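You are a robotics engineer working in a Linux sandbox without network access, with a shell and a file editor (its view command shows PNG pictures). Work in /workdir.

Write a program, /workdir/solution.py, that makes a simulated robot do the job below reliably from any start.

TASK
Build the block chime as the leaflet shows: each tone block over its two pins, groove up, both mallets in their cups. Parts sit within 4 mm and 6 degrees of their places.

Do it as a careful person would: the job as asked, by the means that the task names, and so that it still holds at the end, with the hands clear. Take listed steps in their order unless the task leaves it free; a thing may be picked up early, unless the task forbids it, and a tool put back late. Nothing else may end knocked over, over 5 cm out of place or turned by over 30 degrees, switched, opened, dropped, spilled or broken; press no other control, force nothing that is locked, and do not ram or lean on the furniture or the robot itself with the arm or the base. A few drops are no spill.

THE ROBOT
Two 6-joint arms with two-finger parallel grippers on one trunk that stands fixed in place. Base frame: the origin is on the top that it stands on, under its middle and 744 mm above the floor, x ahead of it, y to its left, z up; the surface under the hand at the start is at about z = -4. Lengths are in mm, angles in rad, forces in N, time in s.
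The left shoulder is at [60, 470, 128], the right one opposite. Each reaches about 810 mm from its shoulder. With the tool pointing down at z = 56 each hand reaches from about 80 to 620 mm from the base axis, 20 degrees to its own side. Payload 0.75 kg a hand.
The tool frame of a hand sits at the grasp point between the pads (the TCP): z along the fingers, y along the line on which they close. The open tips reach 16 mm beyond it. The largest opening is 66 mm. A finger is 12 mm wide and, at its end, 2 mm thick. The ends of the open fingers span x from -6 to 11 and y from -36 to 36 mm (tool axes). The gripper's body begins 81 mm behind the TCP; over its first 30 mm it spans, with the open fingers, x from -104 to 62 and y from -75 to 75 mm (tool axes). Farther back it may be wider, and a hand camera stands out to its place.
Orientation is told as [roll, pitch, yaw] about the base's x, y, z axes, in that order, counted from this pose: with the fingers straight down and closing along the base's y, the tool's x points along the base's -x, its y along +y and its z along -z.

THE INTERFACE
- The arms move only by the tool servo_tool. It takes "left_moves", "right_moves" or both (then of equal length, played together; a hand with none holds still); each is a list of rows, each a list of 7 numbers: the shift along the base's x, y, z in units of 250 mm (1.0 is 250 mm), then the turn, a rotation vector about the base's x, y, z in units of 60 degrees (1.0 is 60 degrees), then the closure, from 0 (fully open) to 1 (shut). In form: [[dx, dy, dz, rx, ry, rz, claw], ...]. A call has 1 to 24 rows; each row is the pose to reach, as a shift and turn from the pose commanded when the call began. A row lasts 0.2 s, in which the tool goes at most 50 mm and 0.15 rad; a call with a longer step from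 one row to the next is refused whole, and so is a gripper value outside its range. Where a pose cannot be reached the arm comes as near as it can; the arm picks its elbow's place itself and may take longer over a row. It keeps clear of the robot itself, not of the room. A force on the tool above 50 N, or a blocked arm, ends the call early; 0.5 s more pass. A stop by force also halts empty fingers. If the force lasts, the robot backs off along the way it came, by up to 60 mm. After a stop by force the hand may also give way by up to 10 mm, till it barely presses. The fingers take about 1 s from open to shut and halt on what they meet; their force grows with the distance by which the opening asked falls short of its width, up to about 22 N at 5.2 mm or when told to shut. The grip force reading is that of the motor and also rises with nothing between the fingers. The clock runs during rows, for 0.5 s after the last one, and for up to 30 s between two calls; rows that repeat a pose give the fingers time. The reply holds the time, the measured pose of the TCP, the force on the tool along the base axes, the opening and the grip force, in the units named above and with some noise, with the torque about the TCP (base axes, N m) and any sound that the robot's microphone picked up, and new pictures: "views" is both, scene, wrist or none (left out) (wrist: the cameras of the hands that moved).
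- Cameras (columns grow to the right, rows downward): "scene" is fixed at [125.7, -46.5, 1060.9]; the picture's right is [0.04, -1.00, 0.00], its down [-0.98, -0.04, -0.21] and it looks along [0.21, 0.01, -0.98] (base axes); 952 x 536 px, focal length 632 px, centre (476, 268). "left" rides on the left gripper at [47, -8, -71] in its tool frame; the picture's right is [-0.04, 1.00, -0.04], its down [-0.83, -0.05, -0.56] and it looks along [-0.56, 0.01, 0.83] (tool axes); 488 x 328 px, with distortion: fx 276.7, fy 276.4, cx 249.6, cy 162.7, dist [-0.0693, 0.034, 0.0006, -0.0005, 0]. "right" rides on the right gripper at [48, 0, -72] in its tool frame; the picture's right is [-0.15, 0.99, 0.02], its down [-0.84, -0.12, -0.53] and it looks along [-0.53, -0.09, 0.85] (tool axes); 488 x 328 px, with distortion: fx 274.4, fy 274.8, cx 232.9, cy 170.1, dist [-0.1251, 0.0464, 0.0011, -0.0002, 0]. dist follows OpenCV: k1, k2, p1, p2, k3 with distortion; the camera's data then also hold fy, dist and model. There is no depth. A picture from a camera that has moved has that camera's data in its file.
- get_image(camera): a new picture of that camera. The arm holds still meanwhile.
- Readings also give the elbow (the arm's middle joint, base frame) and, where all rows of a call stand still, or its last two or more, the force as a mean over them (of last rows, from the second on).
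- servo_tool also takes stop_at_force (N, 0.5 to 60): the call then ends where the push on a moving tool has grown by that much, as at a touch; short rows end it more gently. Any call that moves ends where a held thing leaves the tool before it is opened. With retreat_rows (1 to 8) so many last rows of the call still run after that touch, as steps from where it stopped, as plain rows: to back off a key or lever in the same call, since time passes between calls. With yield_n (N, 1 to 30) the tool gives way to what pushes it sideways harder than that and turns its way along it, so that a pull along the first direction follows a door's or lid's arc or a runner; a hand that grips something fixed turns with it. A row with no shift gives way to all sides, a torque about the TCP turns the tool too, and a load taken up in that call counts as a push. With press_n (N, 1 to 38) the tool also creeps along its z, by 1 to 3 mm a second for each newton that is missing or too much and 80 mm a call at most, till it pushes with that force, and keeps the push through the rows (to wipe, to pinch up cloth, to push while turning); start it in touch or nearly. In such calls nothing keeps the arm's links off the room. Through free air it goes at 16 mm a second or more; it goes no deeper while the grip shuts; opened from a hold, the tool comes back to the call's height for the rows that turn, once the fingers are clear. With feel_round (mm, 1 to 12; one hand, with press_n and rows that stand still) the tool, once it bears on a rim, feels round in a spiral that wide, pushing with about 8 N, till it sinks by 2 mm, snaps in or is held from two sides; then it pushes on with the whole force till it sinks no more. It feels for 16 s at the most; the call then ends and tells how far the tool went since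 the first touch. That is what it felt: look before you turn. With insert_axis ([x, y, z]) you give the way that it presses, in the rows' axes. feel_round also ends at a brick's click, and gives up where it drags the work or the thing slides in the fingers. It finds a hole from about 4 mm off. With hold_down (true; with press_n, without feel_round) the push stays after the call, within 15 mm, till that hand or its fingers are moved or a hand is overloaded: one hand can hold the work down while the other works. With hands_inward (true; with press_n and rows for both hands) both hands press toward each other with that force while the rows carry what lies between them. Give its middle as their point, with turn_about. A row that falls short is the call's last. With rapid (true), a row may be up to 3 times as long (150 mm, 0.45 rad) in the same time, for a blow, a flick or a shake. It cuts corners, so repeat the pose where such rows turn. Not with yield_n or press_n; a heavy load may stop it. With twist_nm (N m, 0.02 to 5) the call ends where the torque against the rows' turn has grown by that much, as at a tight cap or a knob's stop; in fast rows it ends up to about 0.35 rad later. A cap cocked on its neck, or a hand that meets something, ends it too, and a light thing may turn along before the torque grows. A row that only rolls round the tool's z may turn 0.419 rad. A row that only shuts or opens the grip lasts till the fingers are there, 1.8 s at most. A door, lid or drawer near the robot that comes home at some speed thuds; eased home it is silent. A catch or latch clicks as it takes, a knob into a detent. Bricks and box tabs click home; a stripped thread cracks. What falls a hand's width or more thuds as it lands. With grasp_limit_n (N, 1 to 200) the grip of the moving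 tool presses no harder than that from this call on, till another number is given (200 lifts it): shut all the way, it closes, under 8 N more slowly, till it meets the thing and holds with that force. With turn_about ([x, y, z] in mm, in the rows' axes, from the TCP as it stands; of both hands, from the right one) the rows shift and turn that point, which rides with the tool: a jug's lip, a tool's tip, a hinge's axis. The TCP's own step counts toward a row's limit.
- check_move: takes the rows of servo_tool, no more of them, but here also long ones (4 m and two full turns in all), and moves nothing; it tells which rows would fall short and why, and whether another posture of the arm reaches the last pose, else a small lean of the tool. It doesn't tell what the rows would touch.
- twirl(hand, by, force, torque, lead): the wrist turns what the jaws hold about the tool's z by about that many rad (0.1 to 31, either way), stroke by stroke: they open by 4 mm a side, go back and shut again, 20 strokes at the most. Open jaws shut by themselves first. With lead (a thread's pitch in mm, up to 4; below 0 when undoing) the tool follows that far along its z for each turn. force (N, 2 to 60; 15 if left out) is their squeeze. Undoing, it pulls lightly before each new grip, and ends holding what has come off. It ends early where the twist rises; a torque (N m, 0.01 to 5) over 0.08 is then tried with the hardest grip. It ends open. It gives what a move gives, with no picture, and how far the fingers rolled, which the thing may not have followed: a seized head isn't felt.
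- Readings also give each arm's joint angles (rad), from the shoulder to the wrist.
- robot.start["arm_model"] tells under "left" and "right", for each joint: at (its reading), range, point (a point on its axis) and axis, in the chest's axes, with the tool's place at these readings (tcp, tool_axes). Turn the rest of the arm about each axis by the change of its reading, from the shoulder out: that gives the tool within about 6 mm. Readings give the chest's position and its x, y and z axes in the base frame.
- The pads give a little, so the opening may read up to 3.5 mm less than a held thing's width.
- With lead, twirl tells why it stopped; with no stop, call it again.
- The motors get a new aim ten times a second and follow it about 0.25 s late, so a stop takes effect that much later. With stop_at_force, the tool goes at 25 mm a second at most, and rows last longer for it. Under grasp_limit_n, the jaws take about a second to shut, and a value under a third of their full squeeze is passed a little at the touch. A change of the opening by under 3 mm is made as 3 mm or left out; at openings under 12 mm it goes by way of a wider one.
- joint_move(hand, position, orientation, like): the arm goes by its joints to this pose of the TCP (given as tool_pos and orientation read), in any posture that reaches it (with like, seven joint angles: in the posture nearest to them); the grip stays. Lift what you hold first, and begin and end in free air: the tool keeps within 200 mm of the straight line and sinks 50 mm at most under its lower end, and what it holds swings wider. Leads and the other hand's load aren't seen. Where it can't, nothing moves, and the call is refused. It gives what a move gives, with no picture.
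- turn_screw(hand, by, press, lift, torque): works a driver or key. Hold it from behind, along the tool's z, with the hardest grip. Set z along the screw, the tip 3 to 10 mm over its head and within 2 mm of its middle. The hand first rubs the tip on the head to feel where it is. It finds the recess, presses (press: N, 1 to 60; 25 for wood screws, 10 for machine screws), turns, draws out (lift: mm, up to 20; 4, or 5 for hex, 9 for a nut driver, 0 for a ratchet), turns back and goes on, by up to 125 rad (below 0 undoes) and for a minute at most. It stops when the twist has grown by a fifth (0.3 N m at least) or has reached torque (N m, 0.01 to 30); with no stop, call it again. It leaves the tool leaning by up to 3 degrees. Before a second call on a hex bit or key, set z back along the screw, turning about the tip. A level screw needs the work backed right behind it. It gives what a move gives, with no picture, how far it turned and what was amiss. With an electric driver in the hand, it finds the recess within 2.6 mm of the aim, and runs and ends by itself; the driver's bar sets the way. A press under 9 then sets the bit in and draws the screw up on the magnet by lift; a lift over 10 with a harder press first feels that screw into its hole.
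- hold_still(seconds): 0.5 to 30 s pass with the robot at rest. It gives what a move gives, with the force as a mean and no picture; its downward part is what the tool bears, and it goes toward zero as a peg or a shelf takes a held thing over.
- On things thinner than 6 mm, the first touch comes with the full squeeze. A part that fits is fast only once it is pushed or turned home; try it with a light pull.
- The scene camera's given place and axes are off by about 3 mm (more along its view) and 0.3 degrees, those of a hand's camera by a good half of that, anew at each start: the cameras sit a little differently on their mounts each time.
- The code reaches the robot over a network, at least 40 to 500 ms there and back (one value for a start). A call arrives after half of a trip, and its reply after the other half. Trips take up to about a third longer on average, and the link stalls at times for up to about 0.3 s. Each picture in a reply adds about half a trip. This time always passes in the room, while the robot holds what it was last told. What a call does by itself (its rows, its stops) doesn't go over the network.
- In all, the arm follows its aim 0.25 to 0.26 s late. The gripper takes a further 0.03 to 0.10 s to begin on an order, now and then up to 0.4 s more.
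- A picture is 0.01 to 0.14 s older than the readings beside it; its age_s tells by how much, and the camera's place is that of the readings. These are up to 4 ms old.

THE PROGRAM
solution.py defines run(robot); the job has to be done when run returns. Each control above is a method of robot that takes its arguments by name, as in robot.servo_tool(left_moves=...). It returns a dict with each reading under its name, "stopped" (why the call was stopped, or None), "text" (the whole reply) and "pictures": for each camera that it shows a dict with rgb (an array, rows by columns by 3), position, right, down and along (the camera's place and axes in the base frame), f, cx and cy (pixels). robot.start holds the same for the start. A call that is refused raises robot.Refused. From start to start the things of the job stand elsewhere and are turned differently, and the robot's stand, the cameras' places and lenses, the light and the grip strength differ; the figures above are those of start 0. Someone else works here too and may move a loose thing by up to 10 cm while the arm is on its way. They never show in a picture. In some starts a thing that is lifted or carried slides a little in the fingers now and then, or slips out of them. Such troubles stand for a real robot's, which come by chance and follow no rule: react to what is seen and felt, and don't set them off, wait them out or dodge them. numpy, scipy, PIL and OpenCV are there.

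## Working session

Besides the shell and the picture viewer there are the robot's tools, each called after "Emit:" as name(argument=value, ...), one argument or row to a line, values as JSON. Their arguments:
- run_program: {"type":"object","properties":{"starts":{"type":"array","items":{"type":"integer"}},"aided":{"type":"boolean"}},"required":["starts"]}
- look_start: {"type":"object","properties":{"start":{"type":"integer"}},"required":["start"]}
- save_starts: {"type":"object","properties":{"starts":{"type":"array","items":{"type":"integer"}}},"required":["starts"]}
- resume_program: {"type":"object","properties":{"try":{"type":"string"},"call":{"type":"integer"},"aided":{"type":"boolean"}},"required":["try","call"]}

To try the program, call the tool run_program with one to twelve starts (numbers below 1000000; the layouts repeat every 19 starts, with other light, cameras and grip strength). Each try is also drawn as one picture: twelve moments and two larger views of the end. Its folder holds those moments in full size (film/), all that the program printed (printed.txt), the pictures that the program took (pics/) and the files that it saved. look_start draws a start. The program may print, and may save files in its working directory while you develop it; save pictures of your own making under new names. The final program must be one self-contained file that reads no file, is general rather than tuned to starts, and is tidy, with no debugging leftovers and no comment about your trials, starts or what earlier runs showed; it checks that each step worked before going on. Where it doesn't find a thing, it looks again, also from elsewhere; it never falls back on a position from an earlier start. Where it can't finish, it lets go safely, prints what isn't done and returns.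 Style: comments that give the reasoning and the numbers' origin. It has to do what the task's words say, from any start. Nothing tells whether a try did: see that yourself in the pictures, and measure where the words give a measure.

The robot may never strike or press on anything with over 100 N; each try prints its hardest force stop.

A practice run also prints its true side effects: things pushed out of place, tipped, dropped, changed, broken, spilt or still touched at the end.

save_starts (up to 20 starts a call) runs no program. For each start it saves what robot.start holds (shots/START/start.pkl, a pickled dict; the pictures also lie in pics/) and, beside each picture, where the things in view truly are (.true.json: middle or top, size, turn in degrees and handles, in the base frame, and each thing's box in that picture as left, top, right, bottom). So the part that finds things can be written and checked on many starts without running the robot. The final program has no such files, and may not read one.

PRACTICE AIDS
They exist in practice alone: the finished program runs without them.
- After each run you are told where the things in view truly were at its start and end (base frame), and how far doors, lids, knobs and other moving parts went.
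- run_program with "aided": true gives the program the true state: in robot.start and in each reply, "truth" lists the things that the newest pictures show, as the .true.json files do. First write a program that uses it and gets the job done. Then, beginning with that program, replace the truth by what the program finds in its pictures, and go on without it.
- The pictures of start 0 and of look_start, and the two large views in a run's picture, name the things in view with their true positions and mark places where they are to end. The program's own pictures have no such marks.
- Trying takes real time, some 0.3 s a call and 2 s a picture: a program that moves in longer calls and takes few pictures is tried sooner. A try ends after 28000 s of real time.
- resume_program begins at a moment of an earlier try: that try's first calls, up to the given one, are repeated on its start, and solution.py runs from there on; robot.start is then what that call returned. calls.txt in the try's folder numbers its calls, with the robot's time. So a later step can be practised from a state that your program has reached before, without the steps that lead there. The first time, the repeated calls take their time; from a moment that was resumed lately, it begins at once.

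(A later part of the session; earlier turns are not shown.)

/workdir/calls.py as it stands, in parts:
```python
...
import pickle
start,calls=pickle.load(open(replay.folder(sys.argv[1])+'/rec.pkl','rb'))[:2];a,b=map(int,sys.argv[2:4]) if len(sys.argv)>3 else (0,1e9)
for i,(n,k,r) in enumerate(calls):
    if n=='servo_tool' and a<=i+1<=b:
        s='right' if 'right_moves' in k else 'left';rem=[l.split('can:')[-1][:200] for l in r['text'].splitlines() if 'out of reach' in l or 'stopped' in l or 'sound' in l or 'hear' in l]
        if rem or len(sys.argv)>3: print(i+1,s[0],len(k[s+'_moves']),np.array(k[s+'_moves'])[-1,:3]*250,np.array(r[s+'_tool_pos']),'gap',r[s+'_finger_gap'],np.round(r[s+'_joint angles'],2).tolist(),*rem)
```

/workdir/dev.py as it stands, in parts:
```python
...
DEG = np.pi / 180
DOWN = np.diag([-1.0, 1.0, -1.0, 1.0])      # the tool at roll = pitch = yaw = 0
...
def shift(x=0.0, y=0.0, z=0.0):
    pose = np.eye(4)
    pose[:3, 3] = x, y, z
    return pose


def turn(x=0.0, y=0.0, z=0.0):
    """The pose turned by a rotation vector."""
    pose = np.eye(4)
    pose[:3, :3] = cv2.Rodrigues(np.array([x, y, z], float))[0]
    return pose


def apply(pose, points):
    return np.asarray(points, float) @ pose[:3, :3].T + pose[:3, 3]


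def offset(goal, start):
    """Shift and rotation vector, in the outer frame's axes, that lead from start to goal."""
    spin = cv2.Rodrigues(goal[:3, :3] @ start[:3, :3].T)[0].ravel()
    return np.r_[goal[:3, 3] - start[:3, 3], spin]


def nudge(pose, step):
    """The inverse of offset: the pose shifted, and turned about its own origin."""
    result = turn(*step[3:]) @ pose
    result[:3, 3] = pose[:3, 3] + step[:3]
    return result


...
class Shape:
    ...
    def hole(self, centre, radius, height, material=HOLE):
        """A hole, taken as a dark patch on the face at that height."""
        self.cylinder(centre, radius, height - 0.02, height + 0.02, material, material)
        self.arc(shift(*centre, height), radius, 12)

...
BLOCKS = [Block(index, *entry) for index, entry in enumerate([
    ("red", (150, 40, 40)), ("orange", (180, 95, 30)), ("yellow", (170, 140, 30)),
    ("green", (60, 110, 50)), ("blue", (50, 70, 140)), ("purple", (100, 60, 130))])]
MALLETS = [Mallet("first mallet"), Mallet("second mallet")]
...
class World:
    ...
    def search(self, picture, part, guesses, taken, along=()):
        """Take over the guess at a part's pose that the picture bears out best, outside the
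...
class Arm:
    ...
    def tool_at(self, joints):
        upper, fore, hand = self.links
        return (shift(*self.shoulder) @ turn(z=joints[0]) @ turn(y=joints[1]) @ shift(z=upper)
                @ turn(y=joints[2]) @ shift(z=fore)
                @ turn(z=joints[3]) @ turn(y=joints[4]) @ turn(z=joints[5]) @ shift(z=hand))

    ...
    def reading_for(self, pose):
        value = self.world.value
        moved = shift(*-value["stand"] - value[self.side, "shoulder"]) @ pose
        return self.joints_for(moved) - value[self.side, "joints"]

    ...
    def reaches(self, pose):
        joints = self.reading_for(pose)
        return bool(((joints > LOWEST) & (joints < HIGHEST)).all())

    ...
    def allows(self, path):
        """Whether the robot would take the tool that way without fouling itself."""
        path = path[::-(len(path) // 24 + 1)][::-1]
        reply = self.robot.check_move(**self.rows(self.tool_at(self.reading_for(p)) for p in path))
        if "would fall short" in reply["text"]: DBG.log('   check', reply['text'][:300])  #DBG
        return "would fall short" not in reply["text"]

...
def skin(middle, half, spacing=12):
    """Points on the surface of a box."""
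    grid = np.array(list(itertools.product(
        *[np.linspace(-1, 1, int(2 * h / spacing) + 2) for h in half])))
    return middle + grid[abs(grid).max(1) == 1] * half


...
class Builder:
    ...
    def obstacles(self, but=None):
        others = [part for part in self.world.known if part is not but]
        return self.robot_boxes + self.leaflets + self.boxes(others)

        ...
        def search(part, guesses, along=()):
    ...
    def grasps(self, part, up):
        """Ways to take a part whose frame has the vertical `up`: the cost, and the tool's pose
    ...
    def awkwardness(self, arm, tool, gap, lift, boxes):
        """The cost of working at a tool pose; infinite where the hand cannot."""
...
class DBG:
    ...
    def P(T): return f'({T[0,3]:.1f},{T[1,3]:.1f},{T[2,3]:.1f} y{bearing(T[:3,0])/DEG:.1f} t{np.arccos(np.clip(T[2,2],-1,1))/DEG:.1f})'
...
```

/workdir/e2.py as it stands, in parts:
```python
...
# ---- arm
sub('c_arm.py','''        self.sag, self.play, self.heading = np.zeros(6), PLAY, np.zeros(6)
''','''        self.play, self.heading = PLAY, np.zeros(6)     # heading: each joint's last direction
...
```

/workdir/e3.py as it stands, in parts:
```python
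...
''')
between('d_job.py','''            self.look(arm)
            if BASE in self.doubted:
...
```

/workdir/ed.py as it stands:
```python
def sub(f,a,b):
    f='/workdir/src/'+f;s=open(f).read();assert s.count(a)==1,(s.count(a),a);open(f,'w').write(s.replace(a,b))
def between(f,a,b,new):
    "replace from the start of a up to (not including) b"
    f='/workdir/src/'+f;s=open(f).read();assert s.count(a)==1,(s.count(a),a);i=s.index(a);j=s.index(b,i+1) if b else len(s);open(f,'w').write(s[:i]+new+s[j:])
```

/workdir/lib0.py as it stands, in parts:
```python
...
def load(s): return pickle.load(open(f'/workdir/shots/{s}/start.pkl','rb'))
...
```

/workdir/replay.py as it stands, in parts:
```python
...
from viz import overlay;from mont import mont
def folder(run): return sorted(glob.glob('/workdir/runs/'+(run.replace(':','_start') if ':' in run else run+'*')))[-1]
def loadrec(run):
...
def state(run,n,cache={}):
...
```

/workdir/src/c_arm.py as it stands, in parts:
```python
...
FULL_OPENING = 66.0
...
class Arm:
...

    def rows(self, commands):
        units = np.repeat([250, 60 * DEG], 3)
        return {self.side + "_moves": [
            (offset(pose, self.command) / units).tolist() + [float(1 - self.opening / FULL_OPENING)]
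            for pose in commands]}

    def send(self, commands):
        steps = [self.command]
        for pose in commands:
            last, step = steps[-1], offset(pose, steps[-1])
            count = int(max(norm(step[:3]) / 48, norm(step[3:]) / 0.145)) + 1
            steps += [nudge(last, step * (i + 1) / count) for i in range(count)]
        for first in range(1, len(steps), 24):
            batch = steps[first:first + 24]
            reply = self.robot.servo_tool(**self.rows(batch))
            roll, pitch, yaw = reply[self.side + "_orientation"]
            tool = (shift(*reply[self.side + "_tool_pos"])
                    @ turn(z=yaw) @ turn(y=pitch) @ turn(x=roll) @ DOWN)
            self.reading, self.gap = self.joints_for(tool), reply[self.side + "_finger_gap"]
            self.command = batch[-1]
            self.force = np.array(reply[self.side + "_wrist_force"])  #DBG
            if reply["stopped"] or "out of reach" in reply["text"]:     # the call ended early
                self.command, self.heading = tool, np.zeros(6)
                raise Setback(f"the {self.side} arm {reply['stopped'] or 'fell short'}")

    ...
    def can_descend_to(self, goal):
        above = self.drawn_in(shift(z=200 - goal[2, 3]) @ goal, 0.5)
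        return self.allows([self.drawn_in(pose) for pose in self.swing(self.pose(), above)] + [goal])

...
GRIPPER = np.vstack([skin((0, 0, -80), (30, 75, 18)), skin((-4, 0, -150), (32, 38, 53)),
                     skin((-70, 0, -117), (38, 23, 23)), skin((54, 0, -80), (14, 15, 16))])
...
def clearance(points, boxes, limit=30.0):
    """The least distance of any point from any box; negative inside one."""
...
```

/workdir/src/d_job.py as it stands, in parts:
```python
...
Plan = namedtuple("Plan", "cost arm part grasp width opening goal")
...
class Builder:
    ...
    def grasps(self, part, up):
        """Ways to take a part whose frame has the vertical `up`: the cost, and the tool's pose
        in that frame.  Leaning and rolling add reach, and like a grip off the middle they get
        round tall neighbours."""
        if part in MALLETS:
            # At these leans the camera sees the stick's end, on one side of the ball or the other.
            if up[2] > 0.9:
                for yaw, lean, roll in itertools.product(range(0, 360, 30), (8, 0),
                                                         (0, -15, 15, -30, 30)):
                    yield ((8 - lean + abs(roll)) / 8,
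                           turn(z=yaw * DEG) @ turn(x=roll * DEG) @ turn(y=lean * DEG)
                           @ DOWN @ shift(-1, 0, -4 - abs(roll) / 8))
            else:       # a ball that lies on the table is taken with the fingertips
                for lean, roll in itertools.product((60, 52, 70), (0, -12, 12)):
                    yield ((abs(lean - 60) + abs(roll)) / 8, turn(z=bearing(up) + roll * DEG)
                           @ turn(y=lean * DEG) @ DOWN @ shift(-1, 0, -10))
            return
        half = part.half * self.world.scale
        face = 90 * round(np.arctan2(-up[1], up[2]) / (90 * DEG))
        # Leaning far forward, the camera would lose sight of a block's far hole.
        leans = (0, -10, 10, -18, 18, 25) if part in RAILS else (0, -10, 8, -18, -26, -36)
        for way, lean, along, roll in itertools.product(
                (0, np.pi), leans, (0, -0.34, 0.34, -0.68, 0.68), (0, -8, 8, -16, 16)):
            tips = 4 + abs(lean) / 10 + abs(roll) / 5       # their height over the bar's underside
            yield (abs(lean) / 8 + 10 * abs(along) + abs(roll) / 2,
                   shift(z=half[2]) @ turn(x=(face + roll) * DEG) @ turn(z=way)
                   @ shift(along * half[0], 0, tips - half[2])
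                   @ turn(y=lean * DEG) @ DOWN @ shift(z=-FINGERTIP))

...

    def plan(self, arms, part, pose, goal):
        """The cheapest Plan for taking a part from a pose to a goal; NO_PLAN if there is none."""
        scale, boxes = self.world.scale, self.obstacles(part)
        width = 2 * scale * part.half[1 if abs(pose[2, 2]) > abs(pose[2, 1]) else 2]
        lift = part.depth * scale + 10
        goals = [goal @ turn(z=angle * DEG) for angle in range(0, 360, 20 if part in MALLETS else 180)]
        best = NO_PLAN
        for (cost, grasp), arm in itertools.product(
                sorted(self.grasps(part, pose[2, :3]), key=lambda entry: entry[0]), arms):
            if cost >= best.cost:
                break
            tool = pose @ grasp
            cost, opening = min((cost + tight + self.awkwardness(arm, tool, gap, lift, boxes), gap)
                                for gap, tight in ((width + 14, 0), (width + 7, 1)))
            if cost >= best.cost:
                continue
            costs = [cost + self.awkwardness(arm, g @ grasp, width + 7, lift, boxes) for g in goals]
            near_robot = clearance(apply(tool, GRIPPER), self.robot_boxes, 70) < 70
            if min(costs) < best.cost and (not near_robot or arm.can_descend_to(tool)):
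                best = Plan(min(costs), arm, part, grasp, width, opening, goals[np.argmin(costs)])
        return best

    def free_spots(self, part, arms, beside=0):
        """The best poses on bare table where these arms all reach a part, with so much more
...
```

```bash
cd /workdir && export OMP_NUM_THREADS=1 && cat > /tmp/a.py <<'E'
import sys;sys.path.insert(0,'/workdir')
import pickle,replay,dev
from dev import *
np.set_printoptions(precision=0,suppress=True,linewidth=200)
start,calls=pickle.load(open(replay.folder('015:18')+'/rec.pkl','rb'))[:2]
for i in list(range(367,402))+[450,500,700]:
    n,k,r=calls[i]
    if n=='check_move':
        m=np.array(k['right_moves']);print(i+1,len(m),m[-1,:6]*[250,250,250,60,60,60],r['text'][28:150].replace("the arm would meet the robot's",''))
    else: print(i+1,n)
b,pic=replay.state('015:18',367);w=b.world;p=BLOCKS[4];a=b.arms[0]
print([ (q.name,DBG.P(w.value[q])) for q in (p,*MALLETS)],a.shoulder,w.scale)
E
python /tmp/a.py; ls runs/015_start18/pics | sed -n 1,200p | grep scene | tail -3
```

```text
368 23 [-236. -259. -120.   27.  -14.   91.]  row 23 (row 23:  body; short by 68.0 mm and 0.0 rad; no clear posture reaches the last pose
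369 21 [-245. -243. -120.  -13.  -26.  -85.]  row 21 (row 21:  body; short by 82.0 mm and 0.0 rad; no clear posture reaches the last pose
370 18 [-235. -275. -120.   -0.   12.  -85.]  row 18 (row 18:  body; short by 69.0 mm and 0.0 rad; no clear posture reaches the last pose
371 12 [-236. -262. -120.   35.  -22.   89.]  row 12 (row 12:  body; short by 67.0 mm and 0.035 rad; no clear posture reaches the last po
372 20 [-235. -275. -119.   14.   -2.   94.]  row 20 (row 20:  body; short by 69.0 mm and 0.0 rad; no clear posture reaches the last pose
373 21 [-235. -278. -119.   20.   -8.   93.]  row 21 (row 21:  body; short by 68.0 mm and 0.0 rad; no clear posture reaches the last pose
374 20 [-246. -223. -120.   -7.  -20.  -85.]  row 20 (row 20:  body; short by 77.0 mm and 0.0 rad; no clear posture reaches the last pose
375 23 [-234. -281. -120.   27.  -14.   91.]  row 23 (row 23:  body; short by 68.0 mm and 0.0 rad; no clear posture reaches the last pose
376 20 [-234. -294. -120.    6.    5.   95.]  row 20 (row 20:  body; short by 70.0 mm and 0.0 rad; no clear posture reaches the last pose
377 19 [-234. -294. -120.   -6.    6.  -84.]  row 19 (row 19:  body; short by 70.0 mm and 0.0 rad; no clear posture reaches the last pose
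378 20 [-248. -204. -120.  -12.   -2.   95.]  row 20 (row 20:  body; short by 47.0 mm and 0.0 rad; no clear posture reaches the last pose
379 19 [-233. -297. -120.   -0.   12.  -85.]  row 19 (row 19:  body; short by 70.0 mm and 0.0 rad; no clear posture reaches the last pose
380 12 [-234. -284. -120.   35.  -22.   89.]  row 12 (row 12:  body; short by 67.0 mm and 0.035 rad; no clear posture reaches the last po
381 20 [-233. -297. -120.   14.   -2.   94.]  row 20 (row 20:  body; short by 71.0 mm and 0.0 rad; no clear posture reaches the last pose
382 19 [-248. -204. -120.   -1.  -13.  -85.]  row 19 (row 19:  body; short by 41.0 mm and 0.0 rad; no clear posture reaches the last pose
383 20 [-233. -274. -119.   -7.   18.  -85.]  row 20 (row 20:  body; short by 62.0 mm and 0.0 rad; no clear posture reaches the last pose
384 21 [-233. -300. -119.   20.   -8.   93.]  row 21 (row 21:  body; short by 71.0 mm and 0.0 rad; no clear posture reaches the last pose
385 20 [-249. -202. -120.   -7.  -20.  -85.] 
386 19 [-135. -518.  139.   -0.   -1.  -39.] 
387 servo_tool
388 servo_tool
389 get_image
390 15 [-100.  257. -265.   21.  -24.  130.]  row 15 (row 15:  body; short by 74.0 mm and 0.035 rad; no clear posture reaches the last po
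391 18 [-108.  273. -266.  -19.  -17.  -47.]  row 18 (row 18:  body; short by 87.0 mm and 0.0 rad; no clear posture reaches the last pose
392 16 [ -98.  241. -265.    5.   12.  -46.]  row 16 (row 16:  body; short by 72.0 mm and 0.0 rad; no clear posture reaches the last pose
393 16 [-100.  254. -266.   26.  -35.  127.]  row 16 (row 16:  body; short by 75.0 mm and 0.035 rad; no clear posture reaches the last po
394 14 [ -98.  241. -265.   12.   -7.  133.]  row 14 (row 14:  body; short by 76.0 mm and 0.035 rad; no clear posture reaches the last po
395 14 [ -98.  238. -265.   17.  -15.  132.]  row 14 (row 14:  body; short by 75.0 mm and 0.035 rad; no clear posture reaches the last po
396 19 [-110.  293. -266.  -11.  -14.  -46.]  row 19 (row 19:  body; short by 82.0 mm and 0.0 rad; no clear posture reaches the last pose
397 15 [ -98.  235. -265.   21.  -24.  130.]  row 15 (row 15:  body; short by 74.0 mm and 0.035 rad; no clear posture reaches the last po
398 13 [ -97.  222. -266.    6.    5.  135.]  row 13 (row 13:  body; short by 76.0 mm and 0.035 rad; no clear posture reaches the last po
399 14 [ -97.  222. -266.   -3.    8.  -45.]  row 14 (row 14:  body; short by 76.0 mm and 0.0 rad; no clear posture reaches the last pose
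400 14 [-111.  312. -265.  -15.    4.  133.]  row 14 (row 14:  body; short by 56.0 mm and 0.017 rad; no clear posture reaches the last po
401 14 [ -96.  219. -265.    5.   12.  -46.]  row 14 (row 14:  body; short by 74.0 mm and 0.0 rad; no clear posture reaches the last pose
402 16 [ -98.  233. -266.   26.  -35.  127.]  row 16 (row 16:  body; short by 75.0 mm and 0.035 rad; no clear posture reaches the last po
451 16 [ -98.  233. -266.   26.  -35.  127.]  row 16 (row 16:  body; short by 75.0 mm and 0.035 rad; no clear posture reaches the last po
501 14 [ -97.  222. -266.   -3.    8.  -45.]  row 14 (row 14:  body; short by 76.0 mm and 0.0 rad; no clear posture reaches the last pose
701 14 [ -96.  219. -265.    5.   12.  -46.]  row 14 (row 14:  body; short by 74.0 mm and 0.0 rad; no clear posture reaches the last pose
[('blue block', '(177.0,-414.2,-0.1 y95.0 t0.0)'), ('first mallet', '(250.5,-334.7,133.4 y-0.2 t0.0)'), ('second mallet', '(247.5,-402.6,134.4 y-0.2 t0.0)')] [  60. -470.  128.] 1.0286335982053227
427_scene.png
849_scene.json
849_scene.png
```

```bash
cd /workdir && export OMP_NUM_THREADS=1 && cat > /tmp/a.py <<'E'
import sys,re;sys.path.insert(0,'/workdir')
import pickle,replay,dev
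from dev import *
from scipy.optimize import least_squares
np.set_printoptions(precision=1,suppress=True,linewidth=200)
start,calls=pickle.load(open(replay.folder('015:18')+'/rec.pkl','rb'))[:2]
r=calls[387][2];ro,pi,ya=r['right_orientation'];T0=shift(*r['right_tool_pos'])@turn(z=ya)@turn(y=pi)@turn(x=ro)@DOWN
U=np.repeat([250,60*DEG],3);B=[]
for n,k,r in calls[389:779]:
    if n!='check_move':continue
    m=np.array(k['right_moves'])[:,:6]*U;s=re.search(r'short by ([0-9.]+)',r['text'])
    g=nudge(T0,m[-1])
    if not s: print('ok',DBG.P(g@DOWN));continue
    B.append(shift(z=float(s[1]))@g)
B=np.array(B);print(len(B),B[:,2,3].min(),B[:,2,3].max())
def f(p,B=B):
    seg=np.array([(0,y,p[0]) for y in np.linspace(-p[1],p[1],21)])
    return np.array([norm(apply(T,seg)-(60,-470,p[2]),axis=1).min()-p[3] for T in B])
s=least_squares(f,[-80,60,100,130],loss='soft_l1');print(s.x,f(s.x).std(),abs(f(s.x)).max())
sl=skin((0,0,-80),(30,75,18))
for z in (40,60,80,100,128):
    d=np.array([norm(apply(T,sl)-(60,-470,z),axis=1).min() for T in B]);print(z,d.mean(),d.std(),d.min(),d.max())
b,pic=replay.state('015:18',367);w=b.world;p=BLOCKS[4];a=b.arms[0];boxes=b.obstacles(p);L=[]
for c,g in b.grasps(p,w.value[p][2,:3]):
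    T=w.value[p]@g;aw=b.awkwardness(a,T,40,32,boxes);R=a.tool_at(a.reading_for(T))
    L.append((f(s.x,[R])[0],c,aw,DBG.P(T@DOWN),a.reading_for(T),a.reaches(T)))
for l in sorted(L,key=lambda l:-l[0])[:6]: print(*l)
print()
for l in sorted([l for l in L if l[2]<99],key=lambda l:-l[0])[:10]: print(*l)
E
python /tmp/a.py
```

```text
390 42.74757327944087 103.3326771955463
[-17.2  46.2  -6.1 149.9] 3.2808578347889115 9.994938818062138
40 129.5067471410004 10.744611989011572 107.35196528062043 146.37023150115158
60 113.81486760651428 9.496669691474331 93.3148495183446 129.47152398085763
80 99.58895178463575 8.159001129297126 81.7977862270799 113.58479816485513
100 87.46614322142563 7.248590924219052 71.13097025021617 101.19233007169726
128 75.48630586171251 8.722990482792783 61.545395899460765 101.19763128542198
-0.8773089039280819 19.3 inf (176.4,-361.0,23.1 y-73.7 t39.0) [ 1.   0.3  2.2 -0.2  1.3  2.6] True
-2.8702298259624115 18.05 inf (176.7,-363.3,23.5 y-77.3 t30.3) [ 0.9  0.2  2.2 -0.1  1.2  2.5] True
-4.958773831857172 17.05 inf (176.9,-365.4,23.6 y-79.9 t23.9) [ 0.8  0.1  2.3 -0.1  1.1  2.3] True
-5.9165888804269855 15.3 inf (174.2,-361.1,22.0 y-79.2 t36.8) [ 1.1  0.3  2.2 -0.2  1.2  2.7] True
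-7.479936683193188 16.05 inf (177.1,-367.6,23.3 y-82.2 t18.8) [0.7 0.1 2.3 0.  1.  2.2] True
-8.177513817283852 15.8 inf (177.1,-368.1,23.2 y97.2 t17.9) [ 0.7  0.1  2.4  0.   1.  -1. ] True

-19.086056882036644 13.05 4.965845426846409 (170.9,-365.9,22.4 y-87.6 t19.7) [ 1.1 -0.   2.5 -0.3  0.9  2.9] True
-22.102392410936247 12.05 4.661654342632544 (171.2,-368.1,22.2 y-86.4 t12.8) [ 1.  -0.2  2.5 -0.3  0.8  2.8] True
-22.8784961937788 11.8 3.0248692532128674 (171.2,-368.6,22.1 y93.9 t11.3) [ 1.  -0.2  2.6 -0.3  0.8 -0.4] True
-26.46303459717049 15.8 3.2753067592036915 (169.0,-368.8,23.2 y92.8 t17.8) [ 1.2 -0.2  2.6 -0.4  0.8 -0.1] True
-29.672686993686 14.8 6.091066834682323 (169.4,-371.0,22.6 y95.0 t16.0) [ 1.  -0.4  2.7 -0.4  0.7 -0.3] True
-29.672686993686057 14.8 10.20780999419554 (169.4,-371.0,22.6 y-85.0 t16.0) [ 1.  -0.4  2.7 -0.4  0.7  2.8] True
-35.752578910047504 9.65 5.340681191078993 (172.8,-387.7,22.4 y-87.6 t19.7) [ 1.  -0.1  2.5 -0.4  0.9  2.9] True
-44.65858769967271 12.4 8.940997195596683 (183.2,-437.8,23.2 y-87.2 t17.8) [ 0.1 -0.1  2.5  0.2  1.   1.5] True
-47.293025965536316 15.8 3.7196320997499486 (185.1,-459.5,23.2 y-87.2 t17.8) [-0.1 -0.   2.5  0.1  1.   1.4] True
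-47.852620488774946 19.3 5.091943854512397 (185.7,-466.7,23.1 y83.7 t38.9) [-0.5  0.2  2.4  0.4  1.2 -2.3] True
```

```bash
cd /workdir && export OMP_NUM_THREADS=1 && cat > /tmp/e.py <<'E'
import sys;sys.path.insert(0,'/workdir')
from ed import *
F='d_job.py'
sub(F,'''        for way, lean, along, roll in itertools.product(
                (0, np.pi), leans, (0, -0.34, 0.34, -0.68, 0.68), (0, -8, 8, -16, 16)):''','''        for way, lean, along, roll in itertools.product(
                (0, np.pi), leans, (0, -0.34, 0.34, -0.68, 0.68, -0.9, 0.9)[:len(leans) + 1 if part in BLOCKS else 5], (0, -8, 8, -16, 16)):''')
between(F,'''        # Leaning far forward, the camera''','''            tips = 4''','''        # Leaning far forward, the camera would lose sight of a block's far hole.  A rail is
        # taken midway between two pins.
        leans, places = (0, -10, 10, -18, 18, 25), (0, -0.34, 0.34, -0.68, 0.68)
        if part in BLOCKS:
            leans, places = (0, -10, 8, -18, -26, -36), places + (-0.88, 0.88)
        for way, lean, along, roll in itertools.product((0, np.pi), leans, places,
                                                        (0, -8, 8, -16, 16)):
''')
sub(F,'''    def plan(self, arms, part, pose, goal):''','''    def crowding(self, arm, tool):
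        """The further cost of a tool pose close to the robot's own body, which only the robot
        can judge: none with 5 mm to spare, infinite if it would not go there."""
        cost = 0
        for box in self.robot_boxes:
            if clearance(apply(tool, GRIPPER), [box], 70) < 70:
                towards = offset(box[0], tool)[:2]
                if not arm.can_descend_to(tool):
                    return np.inf
                if not arm.can_descend_to(shift(*5 * towards / norm(towards)) @ tool):
                    cost = 8
        return cost

    def plan(self, arms, part, pose, goal):''')
between(F,'''            near_robot = clearance(''','''        return best

    def free_spots''','''            cost = min(costs) + (min(costs) < best.cost and self.crowding(arm, tool))
            if cost < best.cost:
                best = Plan(cost, arm, part, grasp, width, opening, goals[np.argmin(costs)])
''')
between('c_arm.py','''    def rows(self, commands):''','''    def send(self''','''    def rows(self, commands):
        rows, spin = [], np.zeros(3)
        for pose in commands:
            step = offset(pose, self.command)
            # Past half a turn, keep counting the same way round.
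            other_way = step[3:] * (1 - 2 * np.pi / max(norm(step[3:]), 1e-9))
            spin = min(step[3:], other_way, key=lambda option: norm(option - spin))
            rows.append(np.r_[step[:3] / 250, spin / (60 * DEG), 1 - self.opening / FULL_OPENING])
        return {self.side + "_moves": np.array(rows).tolist()}

''')
E
python /tmp/e.py && python build.py resume 015:18 367 && W=170 ./lg 015:13 48 75 "move|travel" | head -30
```

```text
[49] gap 20.50 21.39
[51] look 1ra:22/22 2ra:75/76 hold (1.9,0.1,-21.1 y0.0 t0.2) d [ 0.12 0.82 0.31 0.05 -0.03 0.03]
[53] SETBACK the right arm stopped in row 5 (right hand): the held thing left the tool; the commanded pose is now the measured one
[59] look right bas:69/69 1ra:130/130 ora:113/116 gre:116/116 pur:78/79
[59] cand second rail 0.61 (202.0,-143.2,-0.1 y91.5 t0.0) s 1.069 131/131
[59] cand second rail 0.60 (265.1,-166.2,-0.1 y100.5 t0.0) s 1.069 130/130
[59] cand second rail 0.55 (201.0,-100.1,-0.1 y91.5 t0.0) s 1.069 120/164![0.65, 0.1]
[59] cand second rail 0.51 (257.3,-123.8,-0.0 y100.5 t0.0) s 1.069 109/156![0.61, 0.1]
[59] cand second rail 0.48 (203.2,-186.3,-0.0 y91.5 t0.0) s 1.069 95/109[0.61]
[59] cand second rail 0.57 (202.0,-143.2,-0.1 y91.4 t0.3) s 1.069 129/129
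[59] cand second rail 0.53 (265.2,-166.2,-0.3 y100.5 t0.2) s 1.069 128/128
[59] cand second rail 0.51 (200.9,-100.1,-0.2 y91.5 t0.2) s 1.069 120/164![0.65, 0.1]
[59] cand second rail 0.46 (257.4,-123.7,-0.3 y100.5 t0.1) s 1.069 109/141![0.91, 0.12]
[59] cand second rail 0.45 (202.8,-186.7,1.0 y91.3 t0.7) s 1.069 94/108[0.56]
[59] cand second rail 0.36 (193.5,-144.8,20.4 y92.4 t13.2) s 1.069 69/123![0.24]
[59] cand second rail 0.31 (202.5,-187.2,2.3 y91.2 t1.2) s 1.069 92/106[0.56]
[62] look right bas:32/32 1ra:93/93 gre:2/2
[62] cand second rail 0.54 (202.0,-143.3,-0.0 y91.5 t0.0) s 1.069 149/149
[62] PICK second rail right (202.0,-143.3,-0.0 y91.5 t0.0) cost 0.24 grasp (0.0,0.0,20.0 y0.0 t0.0) open 35.39
[65] look right bas:23/23 1ra:105/105 ora:3/3 gre:27/27 pur:14/16 2ra:123/123
[68] look right 1ra:31/31 2ra:103/103
[73] gap 20.50 21.39
[75] look 1ra:22/22 2ra:69/73 hold (0.1,0.1,-18.8 y0.0 t0.2) d [ 0.16 -0.05 -0.03 0.14 0.05 -0.07]
```

Emit:
resume_program(
  try="015_start18",
  call=367,
  aided=true,
)

```text
start 18: the program ran to its end; ended at 733 s after 330 calls; force stops 0; side effects: none; picture: runs/016_start18/film.png
truly, at the start (base frame, mm): chime base middle [410.0, -157.0, 16.0], turned -90.0 degrees; pinned rail middle [193.0, -117.0, 16.0], turned -87.0 degrees; pinned rail middle [272.0, -45.0, 16.0], turned -89.0 degrees; red grooved tone block middle [391.0, -353.0, 3.0], turned -176.0 degrees; orange grooved tone block middle [488.0, 159.0, 3.0], turned 0.0 degrees; yellow grooved tone block middle [357.0, -473.0, 3.0], turned -69.0 degrees; green grooved tone block middle [375.0, 81.0, 3.0], turned -4.0 degrees; blue grooved tone block middle [180.0, -412.0, 3.0], turned -85.0 degrees; purple grooved tone block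 middle [306.0, 172.0, 3.0], turned -18.0 degrees; mallet middle [252.0, -334.0, 69.0], turned -88.0 degrees; mallet middle [252.0, -401.0, 69.0], turned -88.0 degrees; leaflet middle [644.0, -95.0, 121.0], turned -90.0 degrees; slim dark foil packet middle [250.0, 301.0, 3.0], turned 2.0 degrees; slim copper foil packet middle [420.0, 307.0, 3.0], turned 2.0 degrees; slim silver foil packet middle [247.0, 381.0, 3.0], turned 2.0 degrees; slim copper foil packet middle [417.0, 387.0, 3.0], turned 2.0 degrees
truly, at the end (base frame, mm): chime base middle [410.0, -157.0, 16.0], turned -90.0 degrees; pinned rail middle [466.0, -143.0, 32.0], turned -98.0 degrees; pinned rail middle [354.0, -142.0, 32.0], turned -83.0 degrees; red grooved tone block middle [411.0, -40.0, 41.0], turned 180.0 degrees; orange grooved tone block middle [410.0, -81.0, 41.0], turned 180.0 degrees; yellow grooved tone block middle [409.0, -123.0, 41.0], turned 0.0 degrees; green grooved tone block middle [409.0, -163.0, 41.0], turned 180.0 degrees; blue grooved tone block middle [409.0, -204.0, 41.0], turned 180.0 degrees; purple grooved tone block middle [408.0, -245.0, 41.0], turned 180.0 degrees; mallet middle [379.0, -292.0, 81.0], turned -88.0 degrees; mallet middle [439.0, -294.0, 81.0], turned -88.0 degrees; short divider middle [291.0, -648.0, 14.0], turned -88.0 degrees; short divider middle [256.0, -649.0, 14.0], turned -88.0 degrees; short divider middle [327.0, -646.0, 14.0], turned -88.0 degrees; long divider middle [362.0, -645.0, 14.0], turned -88.0 degrees; press beam middle [281.0, 558.0, 5.0], turned -88.0 degrees
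The chime is built.
[697] END calls 697 pics 48 real s 222.51 cpu 17.08
```

```bash
cd /workdir && ./rep 016 "TURN|PICK"
```

```text
== 016_start18 4 placed; The chime is built.
[445] RELAY blue block (220.0,-20.0,0.0 y120.0 t0.0) 20.29 21.30 0.30
[483] PICK blue block right (177.0,-414.2,-0.1 y95.0 t0.0) cost 21.30 grasp (61.4,1.9,22.5 y177.4 t19.6) open 
[513] PICK blue block right (218.6,-21.6,0.2 y120.2 t0.1) cost 0.30 grasp (0.0,0.0,20.0 y0.0 t0.0) open 40.74
[554] RELAY purple block (220.0,-20.0,0.0 y120.0 t0.0) inf 0.16 0.29
[554] PICK purple block left (305.1,170.6,0.1 y162.2 t0.0) cost 0.16 grasp (0.0,0.0,20.0 y180.0 t0.0) open 40.
[587] PICK purple block right (220.0,-20.1,-0.2 y120.0 t0.1) cost 0.29 grasp (0.0,0.0,20.0 y0.0 t0.0) open 40.
[626] PICK second mallet right (247.4,-402.5,135.1 y-0.2 t0.0) cost 0.03 grasp (1.3,0.8,3.8 y30.0 t8.0) open 3
[657] PICK first mallet right (250.3,-334.6,134.4 y-0.2 t0.0) cost 0.04 grasp (1.3,0.8,3.8 y30.0 t8.0) open 36
```

```bash
cd /workdir && python build.py dev && cp -r src old/src_017
```

```text
(no output)
```

Emit:
run_program(
  starts=[101,104,105,109,111,99,103,112],
)

```text
start 101: the program ran to its end; ended at 2446 s after 963 calls; force stops 0; side effects: none; picture: runs/017_start101/film.png
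truly, at the start (base frame, mm): chime base middle [424.0, -135.0, 13.0], turned -89.0 degrees; pinned rail middle [267.0, -124.0, 12.0], turned -75.0 degrees; pinned rail middle [140.0, -162.0, 12.0], turned -86.0 degrees; red grooved tone block middle [355.0, -386.0, 0.0], turned -104.0 degrees; orange grooved tone block middle [405.0, 145.0, 0.0], turned -147.0 degrees; yellow grooved tone block middle [501.0, -512.0, 0.0], turned 165.0 degrees; green grooved tone block middle [258.0, 74.0, 0.0], turned 49.0 degrees; blue grooved tone block middle [508.0, -384.0, 0.0], turned -72.0 degrees; purple grooved tone block middle [576.0, 202.0, 0.0], turned 34.0 degrees; mallet middle [283.0, -346.0, 60.0], turned -85.0 degrees; mallet middle [285.0, -407.0, 60.0], turned -86.0 degrees; slim dark foil packet middle [252.0, 292.0, 2.0], turned 4.0 degrees; slim copper foil packet middle [421.0, 306.0, 2.0], turned 4.0 degrees; slim silver foil packet middle [245.0, 372.0, 2.0], turned 4.0 degrees; slim copper foil packet middle [415.0, 386.0, 2.0], turned 4.0 degrees; leaflet middle [653.0, -86.0, 130.0], turned -85.0 degrees
truly, at the end (base frame, mm): chime base middle [424.0, -136.0, 13.0], turned -89.0 degrees; pinned rail middle [373.0, -121.0, 27.0], turned -82.0 degrees; pinned rail middle [475.0, -121.0, 27.0], turned -97.0 degrees; red grooved tone block middle [423.0, -29.0, 35.0], turned 0.0 degrees; orange grooved tone block middle [422.0, -66.0, 35.0], turned -180.0 degrees; yellow grooved tone block middle [423.0, -103.0, 35.0], turned -180.0 degrees; green grooved tone block middle [423.0, -140.0, 35.0], turned 0.0 degrees; blue grooved tone block middle [425.0, -178.0, 35.0], turned 0.0 degrees; purple grooved tone block middle [425.0, -213.0, 35.0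], turned -179.0 degrees; mallet middle [491.0, -219.0, 20.0], turned -145.0 degrees; mallet middle [285.0, -407.0, 60.0], turned -86.0 degrees; short divider middle [304.0, -656.0, 12.0], turned -86.0 degrees; short divider middle [337.0, -654.0, 12.0], turned -86.0 degrees; press beam middle [272.0, 550.0, 4.0], turned -86.0 degrees; press base middle [386.0, 559.0, 91.0], turned -86.0 degrees; short divider middle [371.0, -651.0, 12.0], turned -86.0 degrees
Not done: first mallet, second mallet.  Last trouble: the first mallet was not found.
[963] END calls 963 pics 290 real s 2617.33 cpu 1239.88

start 104: the program ran to its end; ended at 694 s after 564 calls; force stops 0; side effects: none; picture: runs/017_start104/film.png
truly, at the start (base frame, mm): chime base middle [378.0, -102.0, 22.0], turned 100.0 degrees; pinned rail middle [173.0, 4.0, 22.0], turned 89.0 degrees; pinned rail middle [106.0, -196.0, 22.0], turned 104.0 degrees; red grooved tone block middle [392.0, -312.0, 8.0], turned 2.0 degrees; orange grooved tone block middle [388.0, 163.0, 8.0], turned 5.0 degrees; yellow grooved tone block middle [349.0, -488.0, 8.0], turned -22.0 degrees; green grooved tone block middle [417.0, 118.0, 8.0], turned -171.0 degrees; blue grooved tone block middle [462.0, -387.0, 8.0], turned -170.0 degrees; purple grooved tone block middle [563.0, 219.0, 8.0], turned -7.0 degrees; mallet middle [267.0, -316.0, 77.0], turned -85.0 degrees; mallet middle [273.0, -385.0, 77.0], turned -85.0 degrees; slim copper foil packet middle [398.0, 335.0, 9.0], turned 5.0 degrees; slim dark foil packet middle [229.0, 320.0, 9.0], turned 5.0 degrees; leaflet middle [635.0, -65.0, 135.0], turned -86.0 degrees; slim copper foil packet middle [391.0, 414.0, 9.0], turned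 5.0 degrees; slim silver foil packet middle [222.0, 399.0, 9.0], turned 5.0 degrees
truly, at the end (base frame, mm): chime base middle [378.0, -102.0, 22.0], turned 100.0 degrees; pinned rail middle [439.0, -108.0, 39.0], turned 107.0 degrees; pinned rail middle [322.0, -127.0, 39.0], turned 92.0 degrees; red grooved tone block middle [398.0, -224.0, 48.0], turned 10.0 degrees; orange grooved tone block middle [391.0, -181.0, 48.0], turned -170.0 degrees; yellow grooved tone block middle [384.0, -138.0, 48.0], turned 10.0 degrees; green grooved tone block middle [376.0, -96.0, 48.0], turned 10.0 degrees; blue grooved tone block middle [370.0, -55.0, 48.0], turned -170.0 degrees; purple grooved tone block middle [362.0, -10.0, 48.0], turned 10.0 degrees; mallet middle [326.0, 30.0, 89.0], turned -5.0 degrees; mallet middle [386.0, 42.0, 89.0], turned -67.0 degrees; short divider middle [286.0, -629.0, 19.0], turned -85.0 degrees; short divider middle [321.0, -626.0, 19.0], turned -85.0 degrees; short divider middle [356.0, -623.0, 19.0], turned -85.0 degrees; long divider middle [392.0, -620.0, 19.0], turned -85.0 degrees; press base middle [361.0, 587.0, 97.0], turned -85.0 degrees
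The chime is built.
[564] END calls 564 pics 123 real s 609.73 cpu 50.01

start 105: the program ran to its end; ended at 606 s after 501 calls; force stops 0; side effects: none; picture: runs/017_start105/film.png
truly, at the start (base frame, mm): chime base middle [426.0, -140.0, 17.0], turned -89.0 degrees; pinned rail middle [183.0, -212.0, 16.0], turned -46.0 degrees; pinned rail middle [419.0, -417.0, 16.0], turned -4.0 degrees; red grooved tone block middle [416.0, -360.0, 3.0], turned -1.0 degrees; orange grooved tone block middle [209.0, 85.0, 3.0], turned -20.0 degrees; yellow grooved tone block middle [463.0, -474.0, 3.0], turned 3.0 degrees; green grooved tone block middle [170.0, -19.0, 3.0], turned 6.0 degrees; blue grooved tone block middle [468.0, -528.0, 3.0], turned 1.0 degrees; purple grooved tone block middle [486.0, 162.0, 3.0], turned 121.0 degrees; mallet middle [251.0, -362.0, 72.0], turned -89.0 degrees; mallet middle [252.0, -430.0, 72.0], turned -89.0 degrees; slim dark foil packet middle [262.0, 276.0, 3.0], turned 1.0 degrees; slim copper foil packet middle [432.0, 279.0, 3.0], turned 1.0 degrees; leaflet middle [637.0, -162.0, 118.0], turned -90.0 degrees; slim silver foil packet middle [260.0, 356.0, 3.0], turned 1.0 degrees; slim copper foil packet middle [430.0, 359.0, 3.0], turned 1.0 degrees
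truly, at the end (base frame, mm): chime base middle [426.0, -140.0, 17.0], turned -89.0 degrees; pinned rail middle [367.0, -125.0, 33.0], turned -82.0 degrees; pinned rail middle [484.0, -123.0, 33.0], turned 84.0 degrees; red grooved tone block middle [422.0, -17.0, 43.0], turned 1.0 degrees; orange grooved tone block middle [424.0, -59.0, 43.0], turned 1.0 degrees; yellow grooved tone block middle [424.0, -103.0, 43.0], turned 1.0 degrees; green grooved tone block middle [426.0, -145.0, 43.0], turned 1.0 degrees; blue grooved tone block middle [427.0, -187.0, 43.0], turned 1.0 degrees; purple grooved tone block middle [429.0, -231.0, 43.0], turned -179.0 degrees; mallet middle [401.0, -283.0, 84.0], turned -96.0 degrees; mallet middle [459.0, -281.0, 84.0], turned -68.0 degrees; short divider middle [286.0, -673.0, 14.0], turned -89.0 degrees; short divider middle [251.0, -674.0, 14.0], turned -89.0 degrees; short divider middle [322.0, -673.0, 14.0], turned -89.0 degrees; long divider middle [358.0, -672.0, 14.0], turned -89.0 degrees; press beam middle [298.0, 532.0, 4.0], turned -89.0 degrees
The chime is built.
[501] END calls 501 pics 118 real s 550.84 cpu 44.81

start 109: the program ran to its end; ended at 1101 s after 1035 calls; force stops 0; side effects: none; picture: runs/017_start109/film.png
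truly, at the start (base frame, mm): chime base middle [378.0, -194.0, 17.0], turned -93.0 degrees; pinned rail middle [60.0, -197.0, 16.0], turned -38.0 degrees; pinned rail middle [209.0, -131.0, 16.0], turned -95.0 degrees; red grooved tone block middle [494.0, -450.0, 3.0], turned 168.0 degrees; orange grooved tone block middle [469.0, 64.0, 3.0], turned 103.0 degrees; yellow grooved tone block middle [411.0, -512.0, 3.0], turned -179.0 degrees; green grooved tone block middle [321.0, 36.0, 3.0], turned 5.0 degrees; blue grooved tone block middle [99.0, -339.0, 3.0], turned -169.0 degrees; purple grooved tone block middle [305.0, 168.0, 3.0], turned -146.0 degrees; mallet middle [224.0, -371.0, 71.0], turned -92.0 degrees; mallet middle [223.0, -441.0, 71.0], turned -93.0 degrees; slim copper foil packet middle [432.0, 259.0, 3.0], turned -2.0 degrees; slim dark foil packet middle [262.0, 264.0, 3.0], turned -2.0 degrees; slim copper foil packet middle [434.0, 339.0, 3.0], turned -2.0 degrees; slim silver foil packet middle [264.0, 344.0, 3.0], turned -2.0 degrees; leaflet middle [618.0, -158.0, 130.0], turned -91.0 degrees
truly, at the end (base frame, mm): chime base middle [378.0, -194.0, 17.0], turned -93.0 degrees; pinned rail middle [321.0, -175.0, 33.0], turned -86.0 degrees; pinned rail middle [436.0, -182.0, 33.0], turned -100.0 degrees; red grooved tone block middle [382.0, -75.0, 42.0], turned 177.0 degrees; orange grooved tone block middle [381.0, -117.0, 42.0], turned -3.0 degrees; yellow grooved tone block middle [379.0, -157.0, 42.0], turned 177.0 degrees; green grooved tone block middle [377.0, -200.0, 42.0], turned -3.0 degrees; blue grooved tone block middle [375.0, -242.0, 42.0], turned -3.0 degrees; purple grooved tone block middle [372.0, -283.0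, 42.0], turned -3.0 degrees; mallet middle [342.0, -327.0, 82.0], turned -91.0 degrees; mallet middle [400.0, -333.0, 82.0], turned -71.0 degrees; short divider middle [278.0, -687.0, 14.0], turned -92.0 degrees; short divider middle [244.0, -686.0, 14.0], turned -92.0 degrees; long divider middle [313.0, -688.0, 14.0], turned -92.0 degrees; short divider middle [210.0, -685.0, 14.0], turned -92.0 degrees; long divider middle [347.0, -689.0, 14.0], turned -92.0 degrees
The chime is built.
[1035] END calls 1035 pics 137 real s 899.33 cpu 70.21

start 111: the program ran to its end; ended at 768 s after 505 calls; force stops 0; side effects: none; picture: runs/017_start111/film.png
truly, at the start (base frame, mm): chime base middle [423.0, -204.0, 19.0], turned 93.0 degrees; pinned rail middle [150.0, -105.0, 19.0], turned 106.0 degrees; pinned rail middle [253.0, -152.0, 19.0], turned -86.0 degrees; red grooved tone block middle [427.0, -401.0, 6.0], turned -4.0 degrees; orange grooved tone block middle [283.0, 106.0, 6.0], turned -166.0 degrees; yellow grooved tone block middle [370.0, -536.0, 6.0], turned -3.0 degrees; green grooved tone block middle [427.0, 21.0, 6.0], turned -3.0 degrees; blue grooved tone block middle [406.0, -457.0, 6.0], turned 5.0 degrees; purple grooved tone block middle [429.0, 129.0, 6.0], turned 113.0 degrees; mallet middle [280.0, -412.0, 71.0], turned -86.0 degrees; mallet middle [282.0, -478.0, 71.0], turned -86.0 degrees; slim dark foil packet middle [251.0, 223.0, 8.0], turned 4.0 degrees; slim copper foil packet middle [420.0, 236.0, 8.0], turned 4.0 degrees; slim silver foil packet middle [245.0, 303.0, 8.0], turned 4.0 degrees; leaflet middle [639.0, -168.0, 134.0], turned -88.0 degrees; slim copper foil packet middle [414.0,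 316.0, 8.0], turned 4.0 degrees
truly, at the end (base frame, mm): chime base middle [423.0, -204.0, 19.0], turned 93.0 degrees; pinned rail middle [478.0, -215.0, 35.0], turned 100.0 degrees; pinned rail middle [368.0, -222.0, 35.0], turned -94.0 degrees; red grooved tone block middle [428.0, -319.0, 43.0], turned 4.0 degrees; orange grooved tone block middle [426.0, -278.0, 43.0], turned -176.0 degrees; yellow grooved tone block middle [424.0, -239.0, 43.0], turned 4.0 degrees; green grooved tone block middle [421.0, -199.0, 43.0], turned 4.0 degrees; blue grooved tone block middle [419.0, -159.0, 43.0], turned 4.0 degrees; purple grooved tone block middle [418.0, -119.0, 43.0], turned -176.0 degrees; mallet middle [386.0, -77.0, 82.0], turned 34.0 degrees; mallet middle [445.0, -71.0, 82.0], turned 154.0 degrees; short divider middle [298.0, -726.0, 18.0], turned -86.0 degrees; short divider middle [332.0, -723.0, 18.0], turned -86.0 degrees; short divider middle [367.0, -721.0, 18.0], turned -86.0 degrees; press base middle [386.0, 489.0, 96.0], turned -86.0 degrees; press beam middle [271.0, 480.0, 8.0], turned -86.0 degrees
The chime is built.
[505] END calls 505 pics 121 real s 658.13 cpu 53.09

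start 99: the program ran to its end; ended at 963 s after 616 calls; force stops 0; side effects: none; picture: runs/017_start99/film.png
truly, at the start (base frame, mm): chime base middle [423.0, -117.0, 13.0], turned -89.0 degrees; pinned rail middle [124.0, -122.0, 13.0], turned -148.0 degrees; pinned rail middle [183.0, -259.0, 13.0], turned -169.0 degrees; red grooved tone block middle [558.0, -445.0, 0.0], turned 123.0 degrees; orange grooved tone block middle [203.0, 15.0, 0.0], turned 15.0 degrees; yellow grooved tone block middle [231.0, -508.0, 0.0], turned -45.0 degrees; green grooved tone block middle [371.0, 114.0, 0.0], turned -9.0 degrees; blue grooved tone block middle [373.0, -419.0, 0.0], turned -24.0 degrees; purple grooved tone block middle [509.0, 149.0, 0.0], turned 107.0 degrees; mallet middle [252.0, -340.0, 64.0], turned -88.0 degrees; mallet middle [254.0, -402.0, 64.0], turned -88.0 degrees; slim copper foil packet middle [418.0, 308.0, 2.0], turned 2.0 degrees; leaflet middle [638.0, -119.0, 117.0], turned -88.0 degrees; slim copper foil packet middle [415.0, 388.0, 2.0], turned 2.0 degrees
truly, at the end (base frame, mm): chime base middle [423.0, -116.0, 13.0], turned -89.0 degrees; pinned rail middle [477.0, -101.0, 28.0], turned -95.0 degrees; pinned rail middle [369.0, -102.0, 28.0], turned -81.0 degrees; red grooved tone block middle [419.0, -4.0, 37.0], turned -178.0 degrees; orange grooved tone block middle [420.0, -43.0, 37.0], turned 1.0 degrees; yellow grooved tone block middle [423.0, -82.0, 37.0], turned -179.0 degrees; green grooved tone block middle [424.0, -121.0, 37.0], turned -179.0 degrees; blue grooved tone block middle [425.0, -160.0, 37.0], turned 1.0 degrees; purple grooved tone block middle [426.0, -199.0, 37.0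], turned 0.0 degrees; mallet middle [456.0, -245.0, 74.0], turned -88.0 degrees; mallet middle [394.0, -247.0, 74.0], turned -88.0 degrees; short divider middle [262.0, -649.0, 11.0], turned -88.0 degrees; short divider middle [296.0, -648.0, 11.0], turned -88.0 degrees; short divider middle [330.0, -646.0, 11.0], turned -88.0 degrees; long divider middle [364.0, -645.0, 11.0], turned -88.0 degrees; press beam middle [278.0, 558.0, 3.0], turned -88.0 degrees
The chime is built.
[616] END calls 616 pics 143 real s 819.25 cpu 83.51

start 103: the program ran to its end; ended at 1260 s after 707 calls; force stops 0; side effects: none; picture: runs/017_start103/film.png
truly, at the start (base frame, mm): chime base middle [400.0, -119.0, 17.0], turned -89.0 degrees; pinned rail middle [103.0, -235.0, 16.0], turned 104.0 degrees; pinned rail middle [232.0, -88.0, 16.0], turned -106.0 degrees; red grooved tone block middle [353.0, -321.0, 4.0], turned 0.0 degrees; orange grooved tone block middle [240.0, 83.0, 4.0], turned 173.0 degrees; yellow grooved tone block middle [401.0, -505.0, 4.0], turned 58.0 degrees; green grooved tone block middle [393.0, 86.0, 4.0], turned 2.0 degrees; blue grooved tone block middle [363.0, -398.0, 4.0], turned -179.0 degrees; purple grooved tone block middle [545.0, 181.0, 4.0], turned -92.0 degrees; mallet middle [248.0, -346.0, 65.0], turned -90.0 degrees; mallet middle [245.0, -408.0, 65.0], turned -90.0 degrees; slim dark foil packet middle [266.0, 292.0, 7.0], turned 0.0 degrees; slim copper foil packet middle [436.0, 292.0, 7.0], turned 0.0 degrees; leaflet middle [611.0, -195.0, 131.0], turned -91.0 degrees; slim silver foil packet middle [266.0, 372.0, 7.0], turned 0.0 degrees; slim copper foil packet middle [436.0, 372.0, 7.0],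 turned 0.0 degrees
truly, at the end (base frame, mm): chime base middle [400.0, -119.0, 17.0], turned -89.0 degrees; pinned rail middle [349.0, -105.0, 31.0], turned 98.0 degrees; pinned rail middle [451.0, -104.0, 31.0], turned -96.0 degrees; red grooved tone block middle [398.0, -12.0, 39.0], turned 1.0 degrees; orange grooved tone block middle [399.0, -49.0, 39.0], turned -180.0 degrees; yellow grooved tone block middle [399.0, -87.0, 39.0], turned 0.0 degrees; green grooved tone block middle [400.0, -124.0, 39.0], turned -179.0 degrees; blue grooved tone block middle [401.0, -161.0, 39.0], turned -180.0 degrees; purple grooved tone block middle [402.0, -200.0, 39.0], turned -180.0 degrees; mallet middle [118.0, -205.0, 3.0], turned 92.0 degrees; mallet middle [245.0, -408.0, 65.0], turned -90.0 degrees; short divider middle [276.0, -658.0, 17.0], turned -90.0 degrees; short divider middle [312.0, -658.0, 17.0], turned -90.0 degrees; short divider middle [241.0, -658.0, 17.0], turned -90.0 degrees; long divider middle [347.0, -658.0, 17.0], turned -90.0 degrees; long divider middle [383.0, -658.0, 17.0], turned -90.0 degrees
Not done: first mallet, second mallet.  Last trouble: the second mallet is not seen in the fingers.
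[707] END calls 707 pics 172 real s 1226.17 cpu 353.66

start 112: the program ran to its end; ended at 806 s after 572 calls; force stops 0; side effects: none; picture: runs/017_start112/film.png
truly, at the start (base frame, mm): chime base middle [411.0, -126.0, 16.0], turned -86.0 degrees; pinned rail middle [210.0, -124.0, 15.0], turned -87.0 degrees; pinned rail middle [269.0, -125.0, 15.0], turned -90.0 degrees; red grooved tone block middle [94.0, -132.0, 3.0], turned 84.0 degrees; orange grooved tone block middle [401.0, 132.0, 3.0], turned 6.0 degrees; yellow grooved tone block middle [421.0, -313.0, 3.0], turned -175.0 degrees; green grooved tone block middle [429.0, 82.0, 3.0], turned -1.0 degrees; blue grooved tone block middle [399.0, -403.0, 3.0], turned 151.0 degrees; purple grooved tone block middle [544.0, 205.0, 3.0], turned 10.0 degrees; mallet middle [268.0, -338.0, 65.0], turned -86.0 degrees; mallet middle [269.0, -401.0, 65.0], turned -86.0 degrees; slim dark foil packet middle [243.0, 299.0, 5.0], turned 4.0 degrees; slim copper foil packet middle [413.0, 311.0, 5.0], turned 4.0 degrees; slim copper foil packet middle [407.0, 391.0, 5.0], turned 4.0 degrees; leaflet middle [635.0, -37.0, 126.0], turned -87.0 degrees
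truly, at the end (base frame, mm): chime base middle [411.0, -127.0, 16.0], turned -86.0 degrees; pinned rail middle [462.0, -109.0, 31.0], turned -93.0 degrees; pinned rail middle [356.0, -117.0, 31.0], turned -79.0 degrees; red grooved tone block middle [404.0, -18.0, 39.0], turned 4.0 degrees; orange grooved tone block middle [405.0, -56.0, 39.0], turned -176.0 degrees; yellow grooved tone block middle [408.0, -93.0, 39.0], turned -176.0 degrees; green grooved tone block middle [409.0, -133.0, 39.0], turned -176.0 degrees; blue grooved tone block middle [413.0, -170.0, 39.0], turned -176.0 degrees; purple grooved tone block middle [417.0, -208.0, 39.0], turned -176.0 degrees; mallet middle [448.0, -251.0, 76.0], turned -86.0 degrees; mallet middle [389.0, -255.0, 76.0], turned -86.0 degrees; short divider middle [284.0, -650.0, 15.0], turned -86.0 degrees; short divider middle [319.0, -648.0, 15.0], turned -86.0 degrees; short divider middle [353.0, -646.0, 15.0], turned -86.0 degrees; long divider middle [387.0, -643.0, 15.0], turned -86.0 degrees; long divider middle [422.0, -641.0, 15.0], turned -86.0 degrees
The chime is built.
[572] END calls 572 pics 131 real s 691.91 cpu 51.14
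```

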